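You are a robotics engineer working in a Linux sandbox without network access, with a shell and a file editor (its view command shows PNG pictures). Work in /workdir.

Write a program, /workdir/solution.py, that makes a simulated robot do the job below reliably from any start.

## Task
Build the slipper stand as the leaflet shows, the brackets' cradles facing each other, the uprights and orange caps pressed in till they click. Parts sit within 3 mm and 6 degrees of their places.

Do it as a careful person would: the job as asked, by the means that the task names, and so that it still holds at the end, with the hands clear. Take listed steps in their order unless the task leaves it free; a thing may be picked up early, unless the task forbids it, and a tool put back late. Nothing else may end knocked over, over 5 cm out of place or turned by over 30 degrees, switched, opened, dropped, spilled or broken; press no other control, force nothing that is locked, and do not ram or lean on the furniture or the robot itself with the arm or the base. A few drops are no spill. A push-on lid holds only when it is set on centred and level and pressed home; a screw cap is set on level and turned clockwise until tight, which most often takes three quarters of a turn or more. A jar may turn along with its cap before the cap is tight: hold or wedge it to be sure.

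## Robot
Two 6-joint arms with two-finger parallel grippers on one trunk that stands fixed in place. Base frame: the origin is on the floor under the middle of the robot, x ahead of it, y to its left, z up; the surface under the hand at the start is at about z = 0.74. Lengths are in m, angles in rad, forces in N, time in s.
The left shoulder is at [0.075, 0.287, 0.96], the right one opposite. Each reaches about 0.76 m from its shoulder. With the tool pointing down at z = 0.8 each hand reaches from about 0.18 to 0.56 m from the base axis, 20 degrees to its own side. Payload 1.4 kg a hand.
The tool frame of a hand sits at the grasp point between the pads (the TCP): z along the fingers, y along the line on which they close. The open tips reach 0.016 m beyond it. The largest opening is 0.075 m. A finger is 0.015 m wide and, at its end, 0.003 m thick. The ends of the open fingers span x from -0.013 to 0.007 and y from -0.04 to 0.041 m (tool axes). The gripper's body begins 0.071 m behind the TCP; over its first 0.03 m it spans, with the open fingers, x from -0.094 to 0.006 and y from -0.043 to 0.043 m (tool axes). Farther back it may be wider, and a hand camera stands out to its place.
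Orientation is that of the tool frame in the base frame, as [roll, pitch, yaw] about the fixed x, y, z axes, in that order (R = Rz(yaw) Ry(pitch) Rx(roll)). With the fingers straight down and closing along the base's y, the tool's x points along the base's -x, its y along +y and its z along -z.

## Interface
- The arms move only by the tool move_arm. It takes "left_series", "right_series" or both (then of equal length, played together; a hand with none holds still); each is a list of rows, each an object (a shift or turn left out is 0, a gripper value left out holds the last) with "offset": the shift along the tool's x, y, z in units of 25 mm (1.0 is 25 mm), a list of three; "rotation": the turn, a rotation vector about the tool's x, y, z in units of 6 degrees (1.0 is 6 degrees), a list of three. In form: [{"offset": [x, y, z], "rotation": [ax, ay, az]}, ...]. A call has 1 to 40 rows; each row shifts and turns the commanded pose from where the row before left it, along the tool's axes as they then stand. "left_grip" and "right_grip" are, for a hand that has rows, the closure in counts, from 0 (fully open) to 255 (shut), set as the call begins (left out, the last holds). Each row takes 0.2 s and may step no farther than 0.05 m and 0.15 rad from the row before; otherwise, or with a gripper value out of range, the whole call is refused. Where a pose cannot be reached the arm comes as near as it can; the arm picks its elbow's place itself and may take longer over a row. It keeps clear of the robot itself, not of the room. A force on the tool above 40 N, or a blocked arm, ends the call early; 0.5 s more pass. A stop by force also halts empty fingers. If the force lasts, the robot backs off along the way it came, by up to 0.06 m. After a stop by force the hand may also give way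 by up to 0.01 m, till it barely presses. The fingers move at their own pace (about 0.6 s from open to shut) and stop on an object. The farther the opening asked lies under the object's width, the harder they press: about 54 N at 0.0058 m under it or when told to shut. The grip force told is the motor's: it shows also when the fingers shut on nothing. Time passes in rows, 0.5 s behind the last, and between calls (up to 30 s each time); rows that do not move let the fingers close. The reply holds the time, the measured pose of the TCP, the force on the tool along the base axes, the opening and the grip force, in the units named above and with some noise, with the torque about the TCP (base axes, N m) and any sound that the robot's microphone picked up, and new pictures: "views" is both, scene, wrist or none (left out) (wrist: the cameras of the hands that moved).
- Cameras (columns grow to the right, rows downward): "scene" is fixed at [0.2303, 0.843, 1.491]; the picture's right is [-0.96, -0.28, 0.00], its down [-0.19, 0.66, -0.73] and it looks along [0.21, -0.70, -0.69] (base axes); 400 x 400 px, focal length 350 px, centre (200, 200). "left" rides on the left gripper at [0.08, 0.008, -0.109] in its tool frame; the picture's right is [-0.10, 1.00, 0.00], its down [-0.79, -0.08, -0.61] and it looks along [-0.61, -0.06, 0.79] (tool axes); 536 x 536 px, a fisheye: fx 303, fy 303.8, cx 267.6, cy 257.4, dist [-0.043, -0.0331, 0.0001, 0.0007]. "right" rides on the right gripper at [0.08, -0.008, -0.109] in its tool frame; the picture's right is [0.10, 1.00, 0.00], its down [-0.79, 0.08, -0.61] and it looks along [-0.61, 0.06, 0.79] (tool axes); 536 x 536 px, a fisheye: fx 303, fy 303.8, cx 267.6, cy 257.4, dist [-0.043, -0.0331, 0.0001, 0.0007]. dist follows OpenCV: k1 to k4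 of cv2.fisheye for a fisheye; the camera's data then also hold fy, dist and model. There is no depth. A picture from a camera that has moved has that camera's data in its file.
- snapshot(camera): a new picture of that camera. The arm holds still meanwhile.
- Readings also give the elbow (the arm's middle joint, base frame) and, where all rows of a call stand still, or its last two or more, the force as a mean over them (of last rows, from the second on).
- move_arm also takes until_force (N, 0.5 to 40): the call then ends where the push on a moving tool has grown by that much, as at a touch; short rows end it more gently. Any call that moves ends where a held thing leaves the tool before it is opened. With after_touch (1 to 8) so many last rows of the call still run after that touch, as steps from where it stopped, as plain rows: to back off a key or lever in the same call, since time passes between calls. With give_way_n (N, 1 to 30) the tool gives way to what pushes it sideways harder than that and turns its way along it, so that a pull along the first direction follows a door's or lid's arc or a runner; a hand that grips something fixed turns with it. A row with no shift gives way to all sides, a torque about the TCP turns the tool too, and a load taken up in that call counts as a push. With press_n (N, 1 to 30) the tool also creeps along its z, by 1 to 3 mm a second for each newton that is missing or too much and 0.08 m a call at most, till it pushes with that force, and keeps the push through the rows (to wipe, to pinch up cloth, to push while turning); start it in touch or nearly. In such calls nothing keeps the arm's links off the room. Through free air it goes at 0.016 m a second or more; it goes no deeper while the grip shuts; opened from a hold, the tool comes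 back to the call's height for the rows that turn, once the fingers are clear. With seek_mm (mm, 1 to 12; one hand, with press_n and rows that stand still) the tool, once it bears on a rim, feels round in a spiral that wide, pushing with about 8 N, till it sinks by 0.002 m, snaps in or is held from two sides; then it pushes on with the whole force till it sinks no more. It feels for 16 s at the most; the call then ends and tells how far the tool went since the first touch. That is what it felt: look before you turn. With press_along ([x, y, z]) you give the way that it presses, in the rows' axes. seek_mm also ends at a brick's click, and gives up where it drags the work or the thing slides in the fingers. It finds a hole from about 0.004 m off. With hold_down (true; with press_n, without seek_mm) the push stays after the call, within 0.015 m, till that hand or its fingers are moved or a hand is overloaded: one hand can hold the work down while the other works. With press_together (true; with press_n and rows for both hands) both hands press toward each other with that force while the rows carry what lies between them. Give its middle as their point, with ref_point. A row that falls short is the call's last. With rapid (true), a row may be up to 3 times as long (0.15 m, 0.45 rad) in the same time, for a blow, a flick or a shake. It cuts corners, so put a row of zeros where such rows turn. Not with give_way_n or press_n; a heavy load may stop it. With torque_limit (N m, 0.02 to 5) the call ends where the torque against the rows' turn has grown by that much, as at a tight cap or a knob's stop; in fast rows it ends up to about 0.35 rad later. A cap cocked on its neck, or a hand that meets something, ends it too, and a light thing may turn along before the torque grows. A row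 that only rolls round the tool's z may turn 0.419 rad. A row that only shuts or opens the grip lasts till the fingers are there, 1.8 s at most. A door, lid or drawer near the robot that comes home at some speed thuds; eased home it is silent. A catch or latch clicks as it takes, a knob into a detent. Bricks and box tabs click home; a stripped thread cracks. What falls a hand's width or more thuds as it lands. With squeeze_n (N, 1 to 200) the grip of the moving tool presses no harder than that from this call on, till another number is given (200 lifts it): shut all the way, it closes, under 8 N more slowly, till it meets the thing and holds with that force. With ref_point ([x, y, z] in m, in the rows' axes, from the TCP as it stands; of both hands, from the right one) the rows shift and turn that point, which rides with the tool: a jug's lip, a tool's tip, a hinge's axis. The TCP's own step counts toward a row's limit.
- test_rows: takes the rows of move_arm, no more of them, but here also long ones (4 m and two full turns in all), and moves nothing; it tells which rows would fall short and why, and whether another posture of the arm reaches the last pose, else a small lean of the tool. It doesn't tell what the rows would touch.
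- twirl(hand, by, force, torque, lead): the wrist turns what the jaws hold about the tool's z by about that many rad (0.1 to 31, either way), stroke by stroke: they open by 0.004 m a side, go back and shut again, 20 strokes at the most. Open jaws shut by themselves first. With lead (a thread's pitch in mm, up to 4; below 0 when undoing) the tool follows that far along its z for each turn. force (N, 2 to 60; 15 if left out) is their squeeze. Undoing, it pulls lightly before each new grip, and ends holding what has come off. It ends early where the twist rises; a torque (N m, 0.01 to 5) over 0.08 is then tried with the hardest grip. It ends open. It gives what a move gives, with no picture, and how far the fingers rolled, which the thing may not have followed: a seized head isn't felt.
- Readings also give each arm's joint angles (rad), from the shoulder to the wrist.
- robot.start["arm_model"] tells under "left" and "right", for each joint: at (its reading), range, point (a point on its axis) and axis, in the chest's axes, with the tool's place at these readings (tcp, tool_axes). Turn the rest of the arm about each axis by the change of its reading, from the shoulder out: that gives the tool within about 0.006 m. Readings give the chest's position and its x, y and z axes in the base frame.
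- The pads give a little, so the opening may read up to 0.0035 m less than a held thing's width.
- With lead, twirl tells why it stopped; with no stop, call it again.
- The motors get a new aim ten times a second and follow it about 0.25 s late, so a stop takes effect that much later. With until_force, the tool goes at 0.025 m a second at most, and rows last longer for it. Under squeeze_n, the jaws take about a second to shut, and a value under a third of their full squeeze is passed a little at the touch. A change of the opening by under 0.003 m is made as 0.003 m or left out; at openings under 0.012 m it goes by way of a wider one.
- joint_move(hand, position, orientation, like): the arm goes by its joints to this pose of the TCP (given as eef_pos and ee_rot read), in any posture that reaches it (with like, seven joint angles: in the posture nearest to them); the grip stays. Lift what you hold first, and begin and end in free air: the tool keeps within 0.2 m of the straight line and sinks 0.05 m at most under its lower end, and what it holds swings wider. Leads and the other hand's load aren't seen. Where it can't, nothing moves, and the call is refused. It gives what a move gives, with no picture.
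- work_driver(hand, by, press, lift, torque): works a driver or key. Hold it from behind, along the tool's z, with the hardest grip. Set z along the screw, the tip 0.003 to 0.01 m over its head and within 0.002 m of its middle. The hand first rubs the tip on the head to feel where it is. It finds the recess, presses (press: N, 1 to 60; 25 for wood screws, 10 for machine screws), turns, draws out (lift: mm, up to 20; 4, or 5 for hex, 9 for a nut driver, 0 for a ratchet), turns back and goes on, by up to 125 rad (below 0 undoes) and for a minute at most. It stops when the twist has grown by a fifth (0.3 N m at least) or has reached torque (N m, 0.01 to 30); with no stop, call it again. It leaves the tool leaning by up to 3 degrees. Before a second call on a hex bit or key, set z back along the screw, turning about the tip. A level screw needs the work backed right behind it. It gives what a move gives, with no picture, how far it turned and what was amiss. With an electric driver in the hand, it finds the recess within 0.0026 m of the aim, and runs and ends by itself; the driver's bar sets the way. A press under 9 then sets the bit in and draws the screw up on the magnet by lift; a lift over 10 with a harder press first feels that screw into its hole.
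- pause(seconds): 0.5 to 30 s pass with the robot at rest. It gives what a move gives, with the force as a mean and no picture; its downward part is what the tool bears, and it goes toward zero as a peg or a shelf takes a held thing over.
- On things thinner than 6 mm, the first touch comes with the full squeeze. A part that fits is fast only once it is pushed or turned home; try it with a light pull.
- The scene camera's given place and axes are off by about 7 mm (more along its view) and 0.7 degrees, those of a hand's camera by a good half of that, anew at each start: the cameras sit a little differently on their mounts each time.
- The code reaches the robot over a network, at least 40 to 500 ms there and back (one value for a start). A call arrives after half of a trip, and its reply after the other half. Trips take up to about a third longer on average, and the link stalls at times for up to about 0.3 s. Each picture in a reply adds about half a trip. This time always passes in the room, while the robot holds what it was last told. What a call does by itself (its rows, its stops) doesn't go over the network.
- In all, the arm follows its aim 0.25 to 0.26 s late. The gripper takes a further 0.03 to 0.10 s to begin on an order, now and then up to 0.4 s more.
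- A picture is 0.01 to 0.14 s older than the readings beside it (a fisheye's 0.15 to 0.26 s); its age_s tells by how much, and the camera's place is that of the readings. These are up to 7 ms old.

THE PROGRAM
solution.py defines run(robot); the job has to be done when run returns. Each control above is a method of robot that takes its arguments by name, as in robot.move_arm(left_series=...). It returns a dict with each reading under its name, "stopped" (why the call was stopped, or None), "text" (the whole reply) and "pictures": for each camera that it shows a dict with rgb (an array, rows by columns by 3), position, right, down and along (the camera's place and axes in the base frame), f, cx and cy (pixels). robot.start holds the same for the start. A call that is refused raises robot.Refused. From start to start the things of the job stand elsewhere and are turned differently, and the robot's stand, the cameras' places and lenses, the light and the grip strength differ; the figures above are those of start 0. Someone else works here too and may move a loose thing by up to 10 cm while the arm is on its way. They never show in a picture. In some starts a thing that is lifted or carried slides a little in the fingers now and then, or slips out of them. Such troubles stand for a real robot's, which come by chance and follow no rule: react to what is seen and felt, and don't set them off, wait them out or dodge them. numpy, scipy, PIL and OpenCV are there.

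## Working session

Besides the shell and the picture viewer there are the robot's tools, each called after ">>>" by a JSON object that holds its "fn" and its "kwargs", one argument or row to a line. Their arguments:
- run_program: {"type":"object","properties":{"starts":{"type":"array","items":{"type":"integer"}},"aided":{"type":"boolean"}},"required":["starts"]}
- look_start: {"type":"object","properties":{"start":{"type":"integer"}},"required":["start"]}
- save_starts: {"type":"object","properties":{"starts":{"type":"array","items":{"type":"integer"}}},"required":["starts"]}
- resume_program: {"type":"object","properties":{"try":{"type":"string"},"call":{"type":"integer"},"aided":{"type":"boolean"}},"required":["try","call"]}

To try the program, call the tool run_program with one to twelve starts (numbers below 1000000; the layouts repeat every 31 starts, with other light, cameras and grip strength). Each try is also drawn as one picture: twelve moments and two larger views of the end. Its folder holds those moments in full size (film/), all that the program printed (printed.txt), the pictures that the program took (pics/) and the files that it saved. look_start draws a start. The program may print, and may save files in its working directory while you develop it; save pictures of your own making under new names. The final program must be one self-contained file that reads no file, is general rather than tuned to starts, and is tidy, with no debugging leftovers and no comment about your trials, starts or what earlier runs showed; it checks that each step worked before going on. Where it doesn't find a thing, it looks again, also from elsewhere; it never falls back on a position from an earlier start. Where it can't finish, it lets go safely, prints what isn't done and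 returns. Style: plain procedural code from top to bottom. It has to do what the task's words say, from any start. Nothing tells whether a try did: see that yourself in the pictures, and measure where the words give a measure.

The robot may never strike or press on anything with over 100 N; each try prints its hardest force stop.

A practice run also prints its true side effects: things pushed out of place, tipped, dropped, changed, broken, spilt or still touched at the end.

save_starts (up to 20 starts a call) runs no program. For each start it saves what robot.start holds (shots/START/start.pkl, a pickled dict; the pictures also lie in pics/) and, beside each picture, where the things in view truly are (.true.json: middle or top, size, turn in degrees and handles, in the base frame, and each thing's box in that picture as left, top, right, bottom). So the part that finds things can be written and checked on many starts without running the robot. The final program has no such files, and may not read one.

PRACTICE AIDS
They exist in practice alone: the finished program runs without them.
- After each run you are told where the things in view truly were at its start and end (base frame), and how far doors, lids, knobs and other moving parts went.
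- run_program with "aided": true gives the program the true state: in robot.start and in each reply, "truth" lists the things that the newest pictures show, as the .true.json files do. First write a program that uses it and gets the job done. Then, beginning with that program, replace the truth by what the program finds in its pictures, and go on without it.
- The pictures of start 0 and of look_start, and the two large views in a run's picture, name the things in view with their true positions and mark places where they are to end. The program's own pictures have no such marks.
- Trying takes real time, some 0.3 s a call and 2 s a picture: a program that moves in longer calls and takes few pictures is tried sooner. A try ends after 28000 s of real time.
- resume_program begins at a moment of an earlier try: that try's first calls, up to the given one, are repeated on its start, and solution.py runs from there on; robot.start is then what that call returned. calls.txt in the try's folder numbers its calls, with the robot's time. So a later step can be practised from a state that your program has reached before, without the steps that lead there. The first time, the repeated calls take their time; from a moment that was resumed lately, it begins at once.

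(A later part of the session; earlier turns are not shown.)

```bash
cd /workdir && cat src/6_plan.py src/7_search.py
```

```text
# ---------------------------------------------------------------- room to move

def beads(a, b, radius, spacing):
    """Balls (x, y, z, radius) along a line."""
    points = np.linspace(a, b, int(np.ceil(norm(np.subtract(b, a)) / spacing)) + 1)
    return np.c_[points, np.broadcast_to(radius, len(points))]


def finger_balls():
    rows = []
    for z in (0.013, 0.008, 0.002, -0.005, -0.013, -0.023, -0.034, -0.046, -0.058):
        x0, x1, inner, outer = (np.interp(-z, -FINGER[:, 0], column) for column in FINGER.T[1:])
        thick, thin = (outer - inner) / 2, (min(outer, 0.006) - inner) / 2
        row = beads((x1 - thick, inner + thick, z), (x0 + thin, inner + thin, z), 0, 0.005 + 0.7 * thick)
        row[:, 3] = np.linspace(thick, thin, len(row)) * 1.15
        rows.append(row)
    return np.vstack(rows + [beads((-0.082, 0.011, -0.068), (-0.005, 0.011, -0.068), 0.014, 0.016)])


FINGER_BALLS = finger_balls()
LINK_BALLS = {2: beads((-0.06, 0, 0.08), (-0.06, 0, 0.245), 0.046, 0.04),
              3: np.array([(-0.058, 0, 0.074, 0.046)]),
              6: np.vstack([np.c_[grid(np.linspace(-0.08, -0.008, 5), np.linspace(-0.034, 0.034, 5), [-0.082]),
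                                  np.full(25, 0.02)],
                            beads((-0.044, 0, -0.115), (-0.044, 0, -0.19), 0.036, 0.025),
                            beads((-0.005, 0, -0.122), (0.06, 0, -0.12), 0.012, 0.014), [(0.088, 0, -0.119, 0.026)]])}
PART_BALLS = {'tube': beads(-0.0685 * Z, 0.0685 * Z, 0.007, 0.01),
              'rod': beads(-0.147 * Z, 0.147 * Z, 0.0065, 0.012),
              'cap': np.array([(0, 0, 0, 0.012), (0, 0, -0.011, 0.005)]),
              'bracket': np.vstack([beads((-0.095, 0, z), (0.095, 0, z), 0.013, 0.016) for z in (0.01, 0.028)])}
LEAFLET = solid([(x, y, z) for x, z in ((0.21, TABLE_TOP), (0.34, 0.26), (0.45, TABLE_TOP)) for y in (-0.2, 0.3)], 0)
ROOM = [box((-1, 1), (-1, 1), (-0.1, TABLE_TOP), 0), LEAFLET, box((-0.05, 0.5), (0.45, 0.9), (TABLE_TOP, 0.09), 0)]
TRUNK = [box((-0.18, 0.178), (-0.44, 0.44), (0.83, 0.9), 0), cylinder(0.05, 0.9, 1.6, 0),
         cylinder(0.065, 0.9, 1.0, 0, pose((0.065, 0.3, 0))), cylinder(0.065, 0.9, 1.0, 0, pose((0.065, -0.3, 0)))]


def moved_balls(T, balls):
    centres = carry(T, balls[:, :3])
    return np.concatenate([centres, np.broadcast_to(balls[:, 3:], centres.shape[:-1] + (1,))], -1)


def hand_balls(opening):
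    one = FINGER_BALLS + (0, opening / 2, 0, 0)
    return np.vstack([one, one * (1, -1, 1, 1), LINK_BALLS[6]])


def arm_balls(arm, q, opening, load=None):
    """Balls that fill the forearm, the hand and what it holds."""
    F, hand = true_frames(arm, q), hand_balls(opening)
    if load is not None:
        hand = np.vstack([hand, moved_balls(load['hold'], PART_BALLS[load['kind']])])
    return np.concatenate([moved_balls(F[6], hand)] + [moved_balls(F[k], LINK_BALLS[k]) for k in (2, 3)], -2)


def obstacles(arm, but=None):
    parts = [(SHAPES[p['kind']], p['pose']) for p in PARTS if p['pose'] is not None and p['arm'] is None and p is not but]
    return [(BOARD[:1] + BOARD[2:] + ROOM, np.eye(4)), (TRUNK, base_of(arm))] + parts


def clearance(balls, bodies, horizon=0.02):
    """For each set of balls, its least gap to the bodies and a measure of how hemmed in it is."""
    flat = balls.reshape(-1, 4).astype(np.float32)
    low, high = (np.ascontiguousarray((flat[:, :3] + side * (flat[:, 3:] + horizon)).T) for side in (-1, 1))
    least, crowding = np.full(balls[..., 0, 0].size, horizon), np.zeros(balls[..., 0, 0].size)
    for shape, T in bodies:
        for s in (s for s in shape if s['stuff'] != HOLE):
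            corners = carry(T, s['corners']).astype(np.float32)
            a, b = corners.min(0), corners.max(0)
            near = np.flatnonzero((low[2] < b[2]) & (low[1] < b[1]) & (high[1] > a[1]))
            near = near[(low[0, near] < b[0]) & (high[0, near] > a[0]) & (high[2, near] > a[2])]
            if len(near):
                planes = (s['planes'] @ inv(T)).astype(np.float32)
                gap = np.full(len(least), horizon, np.float32)
                np.minimum.at(gap, near // balls.shape[-2],
                              (planes[:, :3] @ flat[near, :3].T + planes[:, 3:]).max(0) - flat[near, 3])
                least = np.minimum(least, gap)
                crowding += np.exp(-np.maximum(gap, 0) / 0.004) - np.exp(-horizon / 0.004)
    return least.reshape(balls.shape[:-2]), crowding.reshape(balls.shape[:-2])


def strain(arm, q):
    """How awkward joint angles are; infinite out of range, with a straight elbow or the wrist over the base."""
    low, high = np.maximum(arm['limits'][:, 0], (-1.7, -0.9, 0.42, -9, -1.3, -9)), arm['limits'][:, 1]
    room = np.minimum(q - low, np.minimum(high, (1.7, 9, 2.85, 9, 1.3, 9)) - q)
    wrist = 0.264 * np.sin(q[..., 1]) + 0.252 * np.sin(q[..., 1] + q[..., 2] - 0.24) + 0.074 * np.sin(q[..., 1:4].sum(-1))
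    cost = 2 * np.exp(-np.maximum(room, 0) / 0.12).sum(-1) + 0.4 * q[..., 4] ** 2 + 0.15 * q[..., 5] ** 2
    cost = cost + np.exp((0.08 - wrist) / 0.03) + 6 * np.exp((0.42 - q[..., 2]) / 0.15)
    return np.where((room.min(-1) > 0.07) & (wrist > 0.08), cost, np.inf)


def route(arm, goal, opening):
    """Rows of joint angles that lead to the goal with room to spare, or None."""
    start, bodies = arm['q'], obstacles(arm)
    lifts = np.array([(0, -1, 0, 0, 0, 0), (0, 0, -1, 1, 0, 0), (0, -1, 0.6, 0.4, 0, 0), (0, 0, 0, -1, 0, 0)])
    best = (-np.inf, None)
    for size in (0.08, 0.16, 0.25, 0.35, 0.45, 0.55, 0.65, 0.75):
        vias = np.array([start, goal]) + size * (RANDOM.random((14, 2, 4)) * (1, 1, 1, 0.5) @ lifts
                                                 + RANDOM.normal(0, 0.15, (14, 2, 6)))
        vias[::2] += RANDOM.uniform(0, 0.4, (7, 2, 1)) * np.array([goal - start, start - goal])
        vias = np.clip(vias, arm['limits'][:, 0] + 0.08, arm['limits'][:, 1] - 0.08)
        vias[..., 2] = np.maximum(vias[..., 2], 0.45)
        paths = []
        for corners in [[start, goal]] * (best[1] is None) + [[start, *via, goal] for via in vias]:
            counts = (np.abs(np.diff(corners, axis=0)) * (12, 11, 10, 7, 6, 6)).sum(1) * 1.5
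            paths.append(np.vstack([start, eased(corners, counts)]))
        paths.sort(key=len)
        balls = arm_balls(arm, np.vstack(paths), opening, arm['held'])
        cuts = np.cumsum([len(p) for p in paths])[:-1]
        for path, gap, tips in zip(paths, np.split(clearance(balls, bodies, 0.03)[0], cuts),
                                   np.split(balls[:, 0, :3], cuts)):
            wanted = np.min([gap[end] - 0.002 + 0.2 * norm(tips - tips[end], axis=1) for end in (0, -1)], 0)
            spare = (gap - np.minimum(wanted, 0.025)).min()
            if spare > best[0] and gap.min() > min(0.003, gap[0] - 0.001):
                best = (spare, np.vstack([path[2:-1:2], path[-1:]]))
            if best[0] >= 0:
                return best[1]
    return best[1]


def travel(arm, goal, opening=None):
    """Takes the tool to a pose, round whatever is in the way. The other arm gets out of the way first."""
    for other in ARMS.values():
        if other is not arm and not other['parked']:
            park(other)
    path = route(arm, joints_for(arm, goal), max(arm['width'], opening or 0))
    return path is not None and follow(arm, path, opening)


def park(arm):
    side = 1 if arm['hand'] == 'left' else -1
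    path = route(arm, np.array([side * 0.45, -0.3, 1.75, 1.2, 0, 0]), arm['width'])
    arm['parked'] = path is not None and follow(arm, path)


def aimed(yaw, pitch):
    """The tool's turn for fingers that point down, tilted forward by pitch, the camera on the near side."""
    return spin(Z, yaw) @ spin(Y, np.pi - pitch)


def viewpoint(arm, point, distance, variety=0):
    """The cost and pose of the tool with which its camera best sees a point; variety is a random share of the cost."""
    turns, sight = aimed(*(grid(np.arange(-120, 121, 10), np.arange(-30, 61, 10)) * DEG).T), unit(Z - 0.25 * X)
    tools = pose(point) @ turns @ pose(-arm['mount'][:3, 3] - distance * sight)
    q = joints_for(arm, tools)
    cost = strain(arm, q) + 6 * (1 + tools[:, 2, :3] @ sight) + variety * RANDOM.random(len(q))
    cost[clearance(arm_balls(arm, q, arm['width'], arm['held']), obstacles(arm), 0.03)[0] < 0.02] = np.inf
    return cost.min(), tools[cost.argmin()]


# ---------------------------------------------------------------- grasps

def round_grasps(places, depth, step):
    """Grasps of a round part by the place on its axis and the slant (first index) and the side (second)."""
    holds = grid(places, np.arange(-180, 180, step) * DEG)
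    return (pose(holds[:, None, :1] * Z) @ aimed(np.arange(0, 360, 10) * DEG, holds[:, 1:]) @ pose(-depth * Z))


def bracket_grasps():
    """Across the width from above, across the height from either side, and, to roll it, by a cradle or a sleeve."""
    x, slant, side = grid(np.linspace(-0.05, 0.05, 5), np.arange(-60, 61, 10) * DEG, (0, np.pi)).T
    grasps = [pose(np.outer(x, X) + (0, -0.002, 0.014)) @ aimed(side, slant) @ pose(-0.005 * Z)]
    grasps += [pose(np.outer(x, X) + 0.0175 * Z) @ spin(X, roll) @ aimed(side, slant) @ pose(-0.008 * Z)
               for roll in (-np.pi / 2, np.pi / 2)]
    for xs, y, z in ((CRADLES[1:3], -0.0075, 0.029), ((-HALF_DEPTH, HALF_DEPTH), 0, 0.04)):
        x, slant, side = grid(xs, np.arange(-130, 131, 10) * DEG, (-np.pi / 2, np.pi / 2)).T
        grasps += [pose(np.outer(x, X) + (0, y, z)) @ aimed(side, slant) @ pose(-0.011 * Z)]
    return np.concatenate(grasps)[:, None]


GRASPS = {'tube': round_grasps(np.linspace(-0.06, 0.06, 9), 0.003, 10),
          'rod': round_grasps(np.linspace(-0.1, -0.04, 4), 0.004, 10),
          'cap': round_grasps([0.0035, -0.003], 0.01, 10),
          'bracket': bracket_grasps()}


def thickness(kind, hold):
    """A part's width between the fingers; hold is its pose in the tool's frame."""
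    if kind == 'bracket':
        return hold[..., 1, :3] ** 2 @ (0.022, 0.0215, 0.027)
    return {'tube': 0.013, 'rod': 0.012, 'cap': 0.0236}[kind]


def raised(T, height):
    return pose(height * Z) @ T


def backed(T, distance):
    """A tool pose drawn back, between straight up and along the fingers."""
    return pose(distance * unit(Z - T[..., :3, 2])) @ T


def grasp_costs(arm, part, seat, grasps):
    """For each way of holding it, the cost of the best grasp of the part in a seat, and that grasp."""
    kind, T = part['kind'], seat_pose(seat)
    tools, cost = T @ grasps, np.full(grasps.shape[:2], np.inf)
    tip = carry(inv(grasps[:, 0]), [TIPS[kind]])
    in_sight = unit(carry(inv(arm['mount']), tip))[..., 2] > np.cos((47 if seat['depth'] else 75) * DEG)
    good = in_sight & (tools[..., 2, 2] < 0.2)
    if kind == 'bracket' and seat['depth']:
        good &= np.abs(grasps[..., 2, 1]) + np.abs(grasps[..., 0, 1]) < 0.5
    if good.any():
        cost[good] = (1.5 * (1 + tools[good][:, 2, 2]) ** 2 + 2 * np.exp(4 * tools[good][:, 2, :3] @ arm['mount'][:3, 2])
                      + strain(arm, joints_for(arm, tools[good])))
    cost += 12 * norm(tip, axis=-1)
    opening = np.min(thickness(kind, inv(grasps))) + 0.016
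    bodies = obstacles(arm, part) + [(SHAPES[kind], T)]
    for way, weight in ((raised(tools, 0.04), 0), (backed(tools, 0.05), 1), (tools, 2),
                        (backed(tools, 0.022), 1)):
        good = np.isfinite(cost)
        if good.any():
            q = joints_for(arm, way[good])
            cost[good] += 0.2 * strain(arm, q)
            if weight:
                gap, crowding = clearance(arm_balls(arm, q, opening), bodies)
                cost[good] += np.where(gap > 0.0012, weight * crowding, np.inf)
    return cost.min(1), grasps[np.arange(len(grasps)), cost.argmin(1)]


# ---------------------------------------------------------------- seats

SPOTS = RANDOM.uniform((-0.15, -0.42, -np.pi), (0.1, 0.2, np.pi), (3, 3000, 3))


def new_seat(T, depth=0, rides=False):
    """A place for a part, which goes in by depth from above. One that rides is given in the bottom's frame."""
    return dict(pose=T, depth=depth, rides=rides, final=False)


def seat_pose(seat):
    return PARTS[0]['pose'] @ seat['pose'] if seat['rides'] else seat['pose']


def final_seats(kind):
    """The places of a kind of part in the stand, in the order of work: left before right, far before near."""
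    corners = grid([HALF_WIDTH, -HALF_WIDTH], [HALF_DEPTH, -HALF_DEPTH])[:, ::-1]
    places = {'tube': [pose((x, y, SOCKET_TOP - DEPTHS['tube'] + 0.075)) for x, y in corners],
              'bracket': [pose((0, -HALF_WIDTH, BRACKET_Z), np.pi * Z), pose((0, HALF_WIDTH, BRACKET_Z))],
              'rod': [pose((x, 0, BRACKET_Z + 0.0217), X * np.pi / 2) for x in CRADLES],
              'cap': [pose((x, y, BRACKET_Z + 0.0452)) for x, y in corners]}
    return [new_seat(T, DEPTHS[kind], True) for T in places[kind]]


def sits_in(part, seat, height):
    """Whether a part is in a seat, with both its ends less than height above their places."""
    if part['pose'] is None or part['arm'] is not None:
        return False
    ends, places = (carry(T, ENDS[part['kind']]) for T in (part['pose'], seat_pose(seat)))
    ways = [ends, ends[::-1]] if part['kind'] == 'rod' else [ends]
    return any((np.abs(way - places) < (0.008, 0.008, height)).all() for way in ways)


def half_way_seats(part):
    """Free seats in which a part can be left, to be taken anew or by the other hand."""
    kind = part['kind']
    seats = [] if kind == 'rod' else final_seats(kind)
    if kind == 'bracket':
        seats += [new_seat(s['pose'] @ spin(Z, np.pi), s['depth'], True) for s in seats]
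    others = [p['pose'][:3, 3] for p in PARTS if p is not part and p['pose'] is not None]
    seats = [s for s in seats if norm(others - seat_pose(s)[:3, 3], axis=1).min() > 0.02]
    as_it_lies = max(RESTS[kind], key=lambda rest: rest[2, :3] @ place_of(part)[2, :3])
    rests = {'tube': [], 'rod': [], 'bracket': RESTS[kind][:1], 'cap': RESTS[kind][:2]}[kind]
    if kind != 'tube' or as_it_lies[2, 2] < 0.5:
        rests = rests + [as_it_lies]
    for rest, spots in zip(rests, SPOTS):
        places = pose(spots * (1, 1, 0), spots * Z) @ rest
        balls = moved_balls(places, PART_BALLS[kind])
        bodies = obstacles(ARMS['left'], part)[1:] + [(BOARD[2:], np.eye(4))]
        gap = clearance(np.concatenate([balls, balls + (0, 0, 0.02, 0)], 1), bodies)[0]
        free = (np.abs(balls[..., :2]) < (0.16, 0.43)).all((1, 2)) & (gap > (0.018 if kind == 'cap' else 0.01))
        for stop in part['stops']:
            free &= norm(places[:, :3, 3] - stop, axis=1) > 0.005
        seats += [new_seat(T) for T in places[free][:40 if kind == 'cap' else 70]]
    return seats


def next_move(part, goal, half_way):
    """The first of the moves that take a part to its goal most easily, straight or by the half-way seats."""
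    turns = [np.eye(4), spin(X, np.pi)] if part['kind'] == 'rod' else [np.eye(4)]
    seats = [new_seat(part['pose'] @ turn) for turn in turns]
    seats += [dict(goal, pose=goal['pose'] @ turn, final=True) for turn in turns] + half_way
    table = [[grasp_costs(arm, part, seat, GRASPS[part['kind']]) for arm in ARMS.values()] for seat in seats]
    costs = np.array([[cost for cost, _ in row] for row in table], np.float32).reshape(len(seats), -1)
    steps = np.array([(row + costs).min(1) for row in costs]) + [5 + 100 * seat['depth'] for seat in seats]
    rest = np.array([0 if seat['final'] else np.inf for seat in seats])
    for _ in range(4):
        rest[2 * len(turns):] = (steps + rest).min(1)[2 * len(turns):]
    total = (steps + rest)[:len(turns)]
    a, b = np.unravel_index(total.argmin(), total.shape)
    hand, hold = divmod((costs[a] + costs[b]).argmin(), len(GRASPS[part['kind']]))
    grasp, there = table[a][hand][1][hold], table[b][hand][1][hold]
    return dict(cost=total.min(), part=part, arm=list(ARMS.values())[hand], grasp=turns[a] @ grasp,
                seat=dict(seats[b], pose=seats[b]['pose'] @ there @ inv(turns[a] @ grasp)))


def suited(arm, seat):
    """The cost of setting the held part into a seat, and the seat turned to suit the hand."""
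    part = arm['held']
    turns = spin(Z, np.arange(0, 1 if part['kind'] == 'bracket' else 360, 5) * DEG)
    cost, grasp = grasp_costs(arm, part, seat, (turns @ inv(part['hold']))[None])
    return cost[0], dict(seat, pose=seat['pose'] @ grasp[0] @ part['hold'])


def best_move(parts, goal):
    """The next move towards filling a seat with one of the parts; its cost is infinite if there is none."""
    moves = sorted((next_move(part, goal, []) for part in parts), key=lambda move: move['cost'])
    best = moves[0]
    for move in sorted(moves, key=lambda move: -move['part']['pose'][2, 2]):
        if best['cost'] > (22 if move is moves[0] else 30):
            best = min(best, next_move(move['part'], goal, half_way_seats(move['part'])), key=lambda m: m['cost'])
    return best


# ---------------------------------------------------------------- searching

def evidence(view, kind):
    """A picture of how much each pixel looks like a part of this kind that is not accounted for, weighted by,
    and with, a second that is 0 where the view can't tell."""
    camera, pixels = view['camera'], grid(np.arange(1.5, 536, 4), np.arange(1.5, 536, 4))[:, ::-1]
    bodies = known_bodies() + view['hand'] + [([LEAFLET], np.eye(4))]
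    stuff = cast(bodies, camera[:3, 3], rays(view, pixels) @ camera[:3, :3].T)[1]
    stuff = (stuff * in_picture(view, pixels)).reshape(134, 134).astype(np.uint8).repeat(4, 0).repeat(4, 1)
    around = cv2.medianBlur(view['rgb'].astype(np.uint8), 51).astype(np.float32)
    light, warm, red = np.subtract(tones(view['rgb']), tones(around))
    alike = {'cap': (ORANGE,), 'bracket': BLACK + (HOLE, METAL)}.get(kind, (METAL, DARK, HOLE))
    hidden = cv2.dilate(np.isin(stuff, alike + (UNKNOWN, HAND)).astype(np.uint8), np.ones((9, 9), np.uint8)) > 0
    if kind == 'cap':
        value = red / 0.1 - 0.3
    elif kind == 'bracket':
        closed = cv2.morphologyEx(cv2.blur(tones(view['rgb'])[0], (3, 3)), cv2.MORPH_CLOSE, np.ones((101, 101)))
        value = (closed - tones(view['rgb'])[0] - 0.3) / 0.3
    else:
        value = np.select([np.isin(stuff, (WOOD, PEG)), stuff == CLOTH], [-warm / 0.07, light / 0.6], np.abs(light) / 0.2)
    return (np.dstack([np.clip(value, 0, 1), np.ones_like(value)]) * ~hidden[..., None]).astype(np.float32)


def lines(tries):
    """Poses whose x axes are lines, from rows of place, heading and slope."""
    return pose(tries[..., :3], tries[..., 3:4] * Z) @ spin(Y, tries[..., 4])


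def support(kind, views, images, tries):
    """How well the views bear out a part along each of the lines: it is seen all along, and not past its ends."""
    half = HALF_LENGTHS[kind]
    points = np.outer(np.r_[np.linspace(-half, half, 13) * 0.85, -half - 0.012, half + 0.012], X)
    total = 0
    for view, image in zip(views, images):
        total = total + sample(image, project(view, carry(inv(view['camera']) @ lines(tries), points)))
    seen = (total[..., 0] + 0.05) / (total[..., 1] + 0.3)
    return seen[:, :-2].mean(1) - 0.12 * seen[:, -2:].sum(1) - 0.1 * tries[:, 4] ** 2 - 10 * (tries[:, 2] - 0.015) ** 2


def candidates(kind, views):
    """The lines along which a part of this kind most likely lies."""
    images, seeds = [evidence(view, kind) for view in views], []
    for view, image in zip(views, images):
        likely = np.argwhere(cv2.blur(image[..., 0], (5, 5)) > 0.5)[:, ::-1]
        if len(likely):
            eye, ways = view['camera'][:3, 3], rays(view, RANDOM.choice(likely, 2000)) @ view['camera'][:3, :3].T
            seeds += [eye + ways * (RANDOM.uniform(-0.005, 0.045, (2000, 1)) - eye[2]) / np.minimum(ways[:, 2:], -0.1)]
    if not seeds:
        return []
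    tries = np.vstack(seeds)
    tries = np.c_[tries, RANDOM.uniform(0, np.pi, len(tries)), np.zeros(len(tries))]
    tries[:, :3] += lines(tries)[:, :3, 0] * RANDOM.uniform(-0.7, 0.7, (len(tries), 1)) * HALF_LENGTHS[kind]
    images = [cv2.GaussianBlur(image, (0, 0), 5) for image in images]
    scores, found = support(kind, views, images, tries), []
    while len(found) < 4 and scores.max() > 0.25:
        best = tries[scores.argmax()]
        scatter = np.diag([0.008, 0.008, 0.008, 0.06, 0.08 * (kind != 'cap')]) ** 2
        for _ in range(10):
            near = RANDOM.multivariate_normal(best, scatter, 150)
            elite = near[np.argsort(support(kind, views, images, near))[-25:]]
            best, scatter = elite.mean(0), 0.4 * scatter + np.cov(elite.T)
        found.append(lines(best))
        for T in (found[-1], lines(tries[scores.argmax()])):
            scores[(np.abs(carry(inv(T), tries[:, :3])) < (HALF_LENGTHS[kind] + 0.01, 0.02, 1)).all(1)] = 0
    return found


def ways_to_lie(kind, line):
    """The poses that a part may have along a line, each with the covariance of its error."""
    if kind != 'cap':
        middle = pose((0, 0, -0.019 * (kind == 'bracket')))
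        rests = RESTS[kind][:1 if kind == 'tube' else 4]
        return [(line @ spin(Z, yaw) @ pose(turn=untwist(rest)[3:]) @ middle, spread((8, 5, 4), (5, 2, 2)))
                for rest in rests for yaw in (0, np.pi)[:1 if kind == 'rod' else 2]]
    depth, stuff, _ = cast(known_bodies(), line[:3, 3] + 0.01 * Z, -Z[None])
    ground = pose(line[:3, 3] + (0.01 - depth[0]) * Z)
    if stuff[0] == HOLE:
        return [(ground @ pose(0.0085 * Z), spread((3, 3, 2), 0.5))]
    return [(ground @ spin(Z, yaw) @ rest, spread((3, 3, 0.5), (0.5, 0.5, 15 * rest[0, 2] + 0.01)))
            for rest in RESTS[kind] for yaw in np.arange(8 if rest[0, 2] > 0.1 else 1) * np.pi / 4]


def identify(part, line, views):
    """The score and the pose of a part near a line that fits the views best. Upside down counts as less likely."""
    def scored(T, doubt, reaches):
        score, T, _ = tried(part, T, pivot, doubt, views, reaches)
        return score * (0.6 if kind == 'bracket' and T[2, 2] < -0.7 else 1), T

    views = [v for v in views if in_picture(v, project(v, carry(inv(v['camera']), line[None, :3, 3]))[0], -40)]
    kind = part['kind']
    pivot, results = pose(line[:3, 3]) if kind == 'cap' else line, [(0, line, spread(1, 1))]
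    for T, doubt in ways_to_lie(kind, line) if views else ():
        best = scored(T, doubt, (8, 4, 3) if kind == 'cap' else (16, 11, 7, 4))
        for six in RANDOM.multivariate_normal(np.zeros(6), 0.5 * doubt, 0 if kind == 'cap' else 5):
            best = max(best, scored(shifted(pivot, six) @ best[1], doubt, (5, 3)), key=first)
        results.append((*best, doubt))
    results = [scored(T, doubt, (4, 3, 2.5)) if score > 0 else (0, T) for score, T, doubt in sorted(results, key=first)[-4:]]
    DEBUG.append(sorted([(six_(T), round(s, 1)) for s, T in results], key=lambda r: -r[1]))
    return max(results, key=first)


def line_of(kind, T):
    """The line along which a part in this pose lies."""
    middle, long = carry(T, [0.019 * Z * (kind == 'bracket')])[0], unit((T @ inv(RESTS[kind][0]))[:3, 0])
    return lines(np.r_[middle, np.arctan2(long[1], long[0]), -np.arcsin(long[2])])


def view_of(point, distance, variety=0):
    """A picture of a point, as a list of one or none, by the hand that is better placed for it."""
    for farther, more in ((0, 0), (0, 2), (0.09, 2)):
        ways = [(*viewpoint(arm, point, distance + farther, variety + more), arm)
                for arm in ARMS.values() if arm['held'] is None]
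        cost, T, arm = min(ways, key=lambda way: way[0] + 0.5 * way[2]['parked'])
        if np.isfinite(cost) and travel(arm, T, 0.03):
            view = look(arm)
            if view['sure']:
                return [view]
    return []


def lose(part):
    part.update(last=place_of(part)[:3, 3] * (1, 1, 0), pose=None, arm=None, done=False, rides=False, firm=False,
                searches=0)


def empty_places(kind):
    """The places in the stand, and the tubes' holders, in which no known part is."""
    places = [seat_pose(seat) for seat in final_seats(kind)] + [pose((x, y, 0.075)) for x, y in HOLDERS if kind == 'tube']
    taken = np.array([p['pose'][:3, 3] for p in PARTS if p['pose'] is not None])
    return [T for T in places if norm(taken - T[:3, 3], axis=1).min() > 0.02]


def pick_out(views):
    """Finds what it can of the lost parts in the views."""
    for kind in LEAST_SCORE:
        lost = [p for p in PARTS if p['kind'] == kind and p['pose'] is None]
        for part in lost:
            results = []
            for line in candidates(kind, views) + [line_of(kind, T) for T in empty_places(kind)]:
                results.append(identify(part, line, views))
                if results[-1][0] > 3 * LEAST_SCORE[kind]:
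                    break
            score, T = max(results, key=first, default=(0, None))
            if score < LEAST_SCORE[kind]:
                break
            part.update(pose=T, fresh=False)


def search(part):
    """Looks for a lost part: round where it last was, then all over the board and the table."""
    last, views = np.clip(part['last'], (-0.1, -0.4, 0), (0.1, 0.38, 0)), []
    part['searches'] += 1
    points = grid((-0.08, 0.09), np.linspace(-0.42, 0.38, 6), [0])
    for point in [last + 0.05 * Y, last - 0.05 * Y, *points[np.argsort(norm(points - last, axis=1))]]:
        views += view_of(point, 0.28, 1)
        if len(views) > 1:
            pick_out(sorted(views, key=lambda view: norm(view['camera'][:2, 3] - point[:2]))[:3])
        if part['pose'] is not None:
            return True
    return False


def inspect(part):
    """Makes sure from near by how a part lies. One that stands upright is seen from two sides."""
    kind, T = part['kind'], part['pose']
    line = line_of(kind, T)
    reach = 0.5 * HALF_LENGTHS[kind] * line[:3, 0] + 0.02 * RANDOM.normal(size=3) * (1, 1, 0)
    middle = line[:3, 3]
    if abs(line[2, 0]) > 0.7:
        middle, reach = middle - 0.07 * X, 0.06 * Y
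    views = [v for side in (-1, 1) for v in view_of(middle + side * reach, 0.17 if kind == 'cap' else 0.22, 1.5)]
    if views:
        part['pose'] = None
        score, found = identify(part, line, views)
        part.update(pose=found if score > LEAST_SCORE[kind] else T, fresh=True, firm=False)
        if score < LEAST_SCORE[kind]:
            lose(part)
            pick_out(views)


LEAST_SCORE = {'cap': 6, 'bracket': 25, 'rod': 20, 'tube': 12}
DEBUG = []
def six_(T): return np.r_[T[:3, 3] * 1000, T[:3, 2] * 10, T[:3, 1] * 10].round().astype(int).tolist()
```

```bash
cd /workdir && cat dev/dbg.py dev/log.py dev/y1.py dev/rv.py dev/see.py dev/lg.py dev/smoke.py; ls runs | tail -20
```

```text
# ================================================================ DEV ONLY
import copy, pickle, time, functools, traceback
np.set_printoptions(precision=1, suppress=True, linewidth=220)
DBG = dict(n=0, t=0.0, looks=[], calls=[], checks={})
def six(T): return untwist(T) * np.r_[[1000] * 3, [1 / DEG] * 3]
def mm(v): return np.asarray(v) * np.r_[[1000] * 3, [1 / DEG] * 3][:len(v)]
LOG = []
def say(*a): LOG.append(' '.join(['[%d %.0fs]' % (DBG['n'], DBG['t'])] + [str(x) for x in a]))
def snapshot_state():
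    robots = {h: a.pop('robot') for h, a in ARMS.items()}
    extra = {k: globals()[k] for k in ('SEATS', 'VIEWS', 'HOME') if k in globals() and k != 'VIEWS'}
    s = pickle.dumps((ARMS, PARTS, extra))
    for h, r in robots.items(): ARMS[h]['robot'] = r
    return s
def restore_state(s, robot):
    a, p, extra = pickle.loads(s)
    ARMS.clear(); ARMS.update(a); PARTS[:] = p
    for k, v in extra.items():
        g = globals()[k]; g.clear(); (g.update if isinstance(g, dict) else g.extend)(v)
    for arm in ARMS.values(): arm['robot'] = robot
def checkpoint(name):
    DBG['checks'][name] = (DBG['n'], snapshot_state()); say('CHECKPOINT', name)
class Proxy:
    def __init__(s, r): s.r = r; s.start = r.start; s.Refused = r.Refused
    def __getattr__(s, name):
        def call(**k):
            rep = getattr(s.r, name)(**k); DBG['n'] += 1; DBG['t'] = rep.get('time_s', DBG['t'])
            DBG['calls'].append((DBG['n'], name, {a: b for a, b in rep.items() if a not in ('pictures',)},
                                 {h: (a['aim'].copy(), a['sense'].copy()) for h, a in ARMS.items()}))
            if 'truth' in rep: DBG['truth'] = rep['truth']
            tail = [l for l in rep['text'].split('\n') if l and not l.startswith(('left_', 'right_', 'time_s', 'chest', 'left joints', 'right joints', 'stops so far'))]
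            if name != 'snapshot' and tail: say('TEXT', name, ' / '.join(tail)[:300])
            return rep
        return call
def wrap(name):
    def deco(f):
        old = globals()[name]; globals()[name] = functools.partial(f, old); return f
    return deco
@wrap('locate')
def _locate(old, arm, view, watched=()):
    DBG['looks'].append((DBG['n'], arm['hand'], snapshot_state(), [p['number'] for p in watched]))
    ps = [PARTS[0]] + [p for p in PARTS[1:] if p['pose'] is not None and (p['arm'] is arm or any(p is w for w in watched))]
    was = [(p['pose'] if p['arm'] is None else p['hold']).copy() for p in ps]
    before = tool_of(arm); ok = old(arm, view, watched)
    def diff(a, b): return mm(np.r_[b[:3, 3] - a[:3, 3], untwist(b @ inv(a))[3:]])
    say('look', arm['hand'], ok, '%.2f' % view['share'], 'jump', -mm(miss_of(arm, before, np.zeros(3)))[:3], 'stand', diff(was[0], ps[0]['pose'])[[0, 1, 5]],
        *['| %s%d %d/%d %s' % (p['kind'], p['number'], p['seen'][1], p['seen'][0], diff(w, p['pose'] if p['arm'] is None else p['hold'])) for p, w in zip(ps[1:], was[1:])])
    return ok
def dump():
    pickle.dump(DBG, open('dbg.pkl', 'wb')); open('log.txt', 'w').write('\n'.join(LOG) + '\n')
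def truth_of(name):
    b = DBG.get('board')
    return [(mm(np.array(t['centre']) - b), t['yaw'], t['tilt']) for t in DBG.get('truth', []) if name in t['name']]
def true_offset(part):
    """estimated minus true centre, mm"""
    if 'board' not in DBG or part['pose'] is None: return ''
    kind = part['kind']; c = carry(place_of(part), [{'bracket': (0, -0.0006, 0.02025), 'cap': (0, 0, -0.00375), 'bottom': (0, 0, 0.023)}.get(kind, (0, 0, 0))])[0]
    L = [t for t in DBG.get('truth', []) if kind in t['name']]
    if not L: return '(unseen)'
    t = min(L, key=lambda t: norm(np.array(t['centre']) - DBG['board'] - c))
    return 'ERR%s@%s y%s t%s' % (mm(c + DBG['board'] - t['centre']), mm(np.array(t['centre']) - DBG['board']).round().astype(int), t['yaw'], t['tilt'])
def name(p): return '%s%d' % (p['kind'], p['number'])
@wrap('look')
def _look(old, arm, *watched):
    v = old(arm, *watched)
    ps = [p for p in PARTS if p['arm'] is arm or any(p is w for w in watched)]
    if ps and 'board' in DBG: say('   truth', *[name(p) + ' ' + true_offset(p) for p in ps], '| stand', true_offset(PARTS[0])[:19])
    return v
@wrap('settle')
def _settle(old, arm, goal, point, slack, *k):
    n = DBG['n']; m = mm(miss_of(arm, goal, point)); r = old(arm, goal, point, slack, *k)
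    say('  settle', m, '->', mm(miss_of(arm, goal, point)), 'n', DBG['n'] - n, r); return r
@wrap('lower')
def _lower(old, arm, goal, tip, slack, depth):
    DBG['trace'] = (goal, tip, []); r = old(arm, goal, tip, slack, depth)
    say('  lower', ' '.join(DBG.pop('trace')[2]), 'end', mm(miss_of(arm, goal, tip)), 'F', arm['force']); return r
@wrap('nudge')
def _nudge(old, arm, miss, point, slack):
    r = old(arm, miss, point, slack)
    if 'trace' in DBG: DBG['trace'][2].append('(%.1f %.1f %.1f)' % tuple(mm(miss_of(arm, *DBG['trace'][:2]))[:3]))
    return r
@wrap('push')
def _push(old, arm, force, point):
    T = tool_of(arm); r = old(arm, force, point); say('  push', str(force) + '!' * (not r), 'moved', -mm(miss_of(arm, T, point)), 'F', arm['force'], 'w', arm['width']); return r
@wrap('travel')
def _travel(old, arm, goal, opening=None):
    t = DBG['t']; r = old(arm, goal, opening)
    say('  travel', arm['hand'], r, '%.0fs' % (DBG['t'] - t), 'miss', mm(miss_of(arm, goal, np.zeros(3)))[:3], 'q', (arm['q'] / DEG).round().astype(int), 'w', arm['width']); return r
@wrap('best_move')
def _best_move(old, parts, goal):
    t = time.process_time(); m = old(parts, goal)
    say('PLAN', name(m['part']), m['arm']['hand'], 'cost %.1f' % m['cost'], 'grasp', six(m['grasp']).round().astype(int), 'to', six(seat_pose(m['seat'])).round().astype(int), 'final' * m['seat']['final'], 'cpu %.0f' % (time.process_time() - t))
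    return m
@wrap('make_move')
def _make_move(old, move):
    checkpoint('move%d' % len(DBG['checks'])); old(move); say('MOVED', name(move['part']), 'clicked' * move['part']['clicked'], 'fresh' * move['part']['fresh']); dump()
    late()
for _f in ('pick', 'put', 'press', 'search', 'press_home'):
    def _g(old, *a, _f=_f, **k):
        r = old(*a, **k); say(_f.upper(), r, *(['w', a[0]['width']] if _f == 'pick' else [])); return r
    wrap(_f)(_g)
@wrap('lose')
def _lose(old, part):
    old(part); say('LOST', name(part))
@wrap('pick_out')
def _pick_out(old, views):
    lost = [p for p in PARTS if p['pose'] is None]; t = time.process_time(); old(views)
    say('PICK_OUT', len(views), 'cpu %.0f' % (time.process_time() - t), *['%s %s;' % (name(p), None if p['pose'] is None else six_(p['pose'])) for p in lost])
@wrap('inspect')
def _inspect(old, part):
    old(part); say('INSPECT', name(part), str(DEBUG[-1][:3]).replace('np.float64', ''), true_offset(part))
def begin(robot):
    robot = Proxy(robot)
    if 'STATE' in globals(): restore_state(STATE, robot); return robot
    if 'truth' in robot.start:
        DBG['truth'] = robot.start['truth']
        rod = min((t for t in DBG['truth'] if 'rod' in t['name']), key=lambda t: t['centre'][1])
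        DBG['board'] = np.array(rod['centre']) - (0, 0.221, 0.016)
    get_bearings(robot)
    return robot
@wrap('survey')
def _survey(old, kind):
    DBG['sv'] = []; r = old(kind); say('SURVEY', kind, r, *DBG.pop('sv')); return r
@wrap('tried')
def _tried(old, part, *a):
    r = old(part, *a)
    if 'sv' in DBG: DBG['sv'].append('%s %d/%d' % (name(part), r[2][1], r[2][0]))
    return r
@wrap('feel')
def _feel(old, part, view, rise):
    T = place_of(part); old(part, view, rise); say('  feel', mm(place_of(part)[:3, 3] - T[:3, 3]), true_offset(part))
@wrap('lay_down')
def _lay_down(old, arm, seat):
    old(arm, seat); p = arm['held']; say('  laid', mm(miss_of(arm, seat_pose(seat) @ inv(p['hold']), carry(p['hold'], [TIPS['rod']])[0])), 'F', arm['force'])
def late():
    if DBG['t'] > DBG.get('limit', 9999): raise Exception('too long')
@wrap('view_of')
def _view_of(old, *a):
    late(); return old(*a)
@wrap('resync')
def _resync(old, arm):
    say('RESYNC', arm['hand'], ((arm['aim'] - arm['q']) * 1000).round()); old(arm)
LIMITS = dict(tube=700, bracket=600, rod=600, cap=800)
@wrap('fit_all')
def _fit_all(old, kind):
    checkpoint(kind + ('' if kind not in DBG['checks'] else '_again')); DBG['limit'] = (DBG['t'] or 0) + LIMITS[kind]; DBG['kind'] = kind
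    return old(kind)
@wrap('get_bearings')
def _get_bearings(old, robot):
    if 'STATE' in globals(): DBG['t'] = robot.start.get('time_s', 0); return restore_state(STATE, robot)
    if 'truth' in robot.start:
        DBG['truth'] = robot.start['truth']
        rod = min((t for t in DBG['truth'] if 'rod' in t['name']), key=lambda t: t['centre'][1])
        DBG['board'] = np.array(rod['centre']) - (0, 0.221, 0.016)
    old(robot)
@wrap('run')
def _run(old, robot):
    try: old(Proxy(robot))
    except Exception as e: say(traceback.format_exc() if str(e) != 'too long' else 'TOO LONG'); print(traceback.format_exc()[-300:] if str(e) != 'too long' else 'too long at ' + DBG['kind'])
    dump()
_final = run
def run(robot): return _final(robot)
# review looks of a run
import sys; sys.path.insert(0,'/workdir/dev')
from util import *
from PIL import Image
import os
def load(run):
    run=f'/workdir/runs/{run}'
    D=pickle.load(open(f'{run}/dbg.pkl','rb'))
    pics=sorted((f for f in glob.glob(f'{run}/pics/*.png') if 'scene' not in f), key=lambda f:(int(os.path.basename(f).split('_')[0]),f))
    if len(pics)==len(D['looks'])+2: pics=pics[2:]
    D['pics']=pics; D['run']=run
    return D
def picture(f):
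    j=json.load(open(f[:-4]+'.json')); j['rgb']=np.array(Image.open(f).convert('RGB')); return j
def restore(s):
    a,p,extra=pickle.loads(s); ARMS.clear(); ARMS.update(a); PARTS[:]=p
    for k,v in extra.items():
        g=getattr(sol,k); g.clear(); (g.update if isinstance(g,dict) else g.extend)(v)
def upgrade():
    for p in PARTS:
        if 'firm' not in p: p['firm']=p['done'] or p['kind'] in('tube','rod') and p['pose'] is not None and p['arm'] is None and p['hold'] is None
def at(D,n,do=True,hand=None):
    """n: call number, or (None,k) for the k-th look"""
    k=n[1] if isinstance(n,tuple) else [i for i,l in enumerate(D['looks']) if l[0]==n and hand in (None,l[1])][0]
    _,hand,s,w=D['looks'][k]; restore(s); upgrade(); f=D['pics'][k]; assert hand in f,(f,hand)
    v=new_view(picture(f)); arm=ARMS[hand]
    if do: v['sure']=locate(arm,v,[PARTS[i-1] for i in w])
    else: v['camera']=camera_of(arm,arm['q'])
    return arm,v
def crop(v,im,p,r,k):
    u=project(v,carry(inv(v['camera']),[p]))[0]; u=np.clip(u,r,536-r).astype(int)
    return im[(u[1]-r)*k:(u[1]+r)*k,(u[0]-r)*k:(u[0]+r)*k]
def plain(v,k,g=0.7):
    im=cv2.resize(v['rgb'][:,:,::-1].astype(np.uint8),None,fx=k,fy=k,interpolation=cv2.INTER_CUBIC)
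    return ((im/255.)**g*255).astype(np.uint8)
def wire(v,im,shape,T,k,col=(0,255,0)):
    eye=carry(inv(T),[v['camera'][:3,3]])[0]
    for s in shape:
        front=s['planes'][:,:3]@eye+s['planes'][:,3]>0
        for a,b,f,g in s['edges']:
            if (front[f] or front[g]) and (front[f]!=front[g] or s['planes'][f,:3]@s['planes'][g,:3]<0.5):
                P=carry(T,np.linspace(s['corners'][a],s['corners'][b],max(2,int(norm(s['corners'][a]-s['corners'][b])/0.0015))))
                way=unit(P-v['camera'][:3,3]); d=cast([(shape,T)],v['camera'][:3,3],way)[0]
                P=P[d>norm(P-v['camera'][:3,3],axis=1)-0.0005]
                for u in project(v,carry(inv(v['camera']),P)): cv2.circle(im,tuple((((u+0.5)*k-0.5)*16).astype(int)),14,col,-1,cv2.LINE_AA,4)
    return im
# see.py RUN n n n ... [-k scale] : overlay of looks -> v/a.png
import sys; sys.path.insert(0,'/workdir/dev')
from rv import *
if os.path.exists('/workdir/v/a.png'): os.remove('/workdir/v/a.png')
D=load(sys.argv[1]); ims=[]
args=sys.argv[2:]; zoomed='z' in args; raw='raw' in args
for n in [int(a) for a in args if a.isdigit()]:
    arm,v=at(D,n); print(n,arm['hand'],'%.2f'%v['share'],[(p['kind'],p['number'],p['seen']) for p in PARTS if p['arm'] is arm])
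    B=known_bodies(); k=3 if zoomed else 1
    im=plain(v,k) if raw else overlay(v,B+hand_bodies(arm),list(range(len(B))),k)
    if zoomed:
        p=arm['held']; c=carry(place_of(p),[TIPS[p['kind']]])[0] if p else tool_of(arm)[:3,3]
        im=crop(v,im,c,80,k)
    ims.append(im)
while len(ims)>3 and len(ims)%3: ims.append(0*ims[0])
cv2.imwrite('/workdir/v/a.png',np.vstack([np.hstack(ims[i:i+3]) for i in range(0,len(ims),3)]))
# lg.py RUN [from [to]] [grep regex]: condensed log
import sys,glob,re
run=glob.glob(f'/workdir/runs/{sys.argv[1]}')[0]
a=int(sys.argv[2]) if len(sys.argv)>2 else 0; b=int(sys.argv[3]) if len(sys.argv)>3 else 9999
pat=sys.argv[4] if len(sys.argv)>4 else '.'
out=[]
for l in open(run+'/log.txt'):
    m=re.match(r'\[(\d+) (\d+)s\] (.*)',l)
    if not m: out.append(l.rstrip()); continue
    n=int(m[1]); t=m[3]
    if not a<=n<=b or not re.search(pat,t) or 'CHECKPOINT' in t: continue
    t=re.sub(r'\s+',' ',t).replace('[ ','[').replace(' ]',']').replace('-0. ','0 ').replace('-0.]','0]').replace('. ',' ').replace('.]',']').strip()
    t=t.replace('[0 0 0 0 0 0]','').replace(' True','').replace('look right','R').replace('look left','L')
    if t.startswith('truth'): t=re.sub(r'@\[.*?\]','',t); out[-1:]=[(out[-1] if out else '')+' '+t[6:].replace('| stand ERR','S')]; continue
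    if t.startswith('push') and out and ' push' in out[-1]: out[-1]+=' | '+re.sub(r'moved \[(\S+ \S+ \S+).*',r'\1',t[5:]); continue
    if t.startswith('push'): t=re.sub(r'moved \[(\S+ \S+ \S+).*',r'\1',t)
    out.append(f'{n} {t}'[:260])
print('\n'.join(out))
# smoke.py START : runs solution.py's control flow on a kinematic fake robot (vision stubbed by truth)
import sys,os,pickle,time; sys.path.insert(0,'/workdir'); sys.path.insert(0,'/workdir/dev')
import numpy as np, solution as S, world
from solution import *
s=int(sys.argv[1]); os.chdir('/tmp')
S.dump=lambda:open('/tmp/log.txt','w').write('\n'.join(S.LOG))
start=pickle.load(open(f'/workdir/shots/{s}/start.pkl','rb'))
board=pose(world.world(s)); true=[p['pose'] for p in world.PARTS]
rng=np.random.default_rng(s)
class Fake:
    class Refused(Exception): pass
    def __init__(f): f.start=start; f.T={h:read_pose(start,h) for h in ('left','right')}; f.w={'left':.075,'right':.075}; f.t=0; f.snap=False
    def reply(f):
        r=dict(stopped=None,text='heard: snap' if f.snap else '',time_s=f.t); f.snap=False
        for h,T in f.T.items():
            r.update({h+'_eef_pos':T[:3,3],h+'_ee_rot':Rotation.from_matrix(T[:3,:3]).as_euler('xyz'),h+"_grip_width":f.w[h],h+"_joint angles":np.insert(joints(ARMS[h],T)*ARMS[h]["signs"],2,0)+UPRIGHT,h+'_ft_force':[0,0,0]})
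        return r
    def move_arm(f,**k):
        for h in f.T:
            for row in k.get(h+'_series',[]):
                assert np.isfinite(row['offset']).all() and norm(row['offset'])<=2 and norm(row['rotation'])*6*DEG<=.15
                f.T[h]=f.T[h]@pose(np.array(row['offset'])*.025,np.array(row['rotation'])*6*DEG); f.t+=.2
            if h+'_grip' in k:
                w=.075*(1-k[h+'_grip']/255); fr=sys._getframe()
                while fr and fr.f_code.co_name!='pick': fr=fr.f_back
                if w==0 and fr: w=fr.f_locals['width']-.001
                elif w==0 and ARMS[h]['held']: w=f.w[h]
                f.w[h]=w
        f.t+=.7; return f.reply()
    def joint_move(f,**k): return f.reply()
    def snapshot(f,camera):
        p=dict(start['pictures'][camera])
        if camera!='scene':
            C=f.T[camera]@ARMS[camera]['mount']; p.update(position=C[:3,3],right=C[:3,0],down=C[:3,1],along=C[:3,2])
        return dict(pictures={camera:p},text='')
fake=Fake()
S.FRICTION*=0.01
def locate(arm,view,watched=()):
    view['share']=1
    for p in PARTS: p['seen']=(50,50)
    return True
def pick_out(views):
    for p,T in zip(PARTS,true):
        if p['pose'] is None: p['pose']=T
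def push(arm,force,point):
    if force>rng.uniform(8,45) and force>9: fake.snap=True
    return S.send(arm,[arm['aim']])
S.locate=locate; S.pick_out=pick_out; S.push=push; S.measure_mount=lambda a,v:None; S.find_board=lambda v,i:(board,1)
cur={}
old=S.inspect
def inspect(p): cur['T']=p['pose']; old(p)
S.tried=lambda part,T,*a:(99,T,(50,50))
def identify(p,line,views): S.DEBUG.append([]); return 99,cur['T']
S.inspect=inspect; S.identify=identify
t=time.time(); S.run(fake)
print(s,'robot %.0fs'%fake.t,'cpu %.0f'%(time.time()-t),'done',sum(p['done'] for p in PARTS)-1, 'plans',sum('PLAN' in l for l in S.LOG))
011_start30
011_start8
012_start1
012_start11
012_start14
012_start27
012_start30
012_start8
013_start1
013_start11
013_start27
013_start8
014_start1
015_start1
016_start0
016_start1
016_start15
016_start2
016_start26
016_start4
```

```bash
cd /workdir && python dev/see.py 016_start15 97 175 z raw 2>&1 | tail -5; ls runs/016_start15 | head; ls runs/016_start15/pics | head -3
```

```text
97 right 0.74 []
175 right 0.66 []
calls.txt
dbg.pkl
film
film.png
log.txt
pics
printed.txt
solution.py
000_left.json
000_left.png
000_right.json
```

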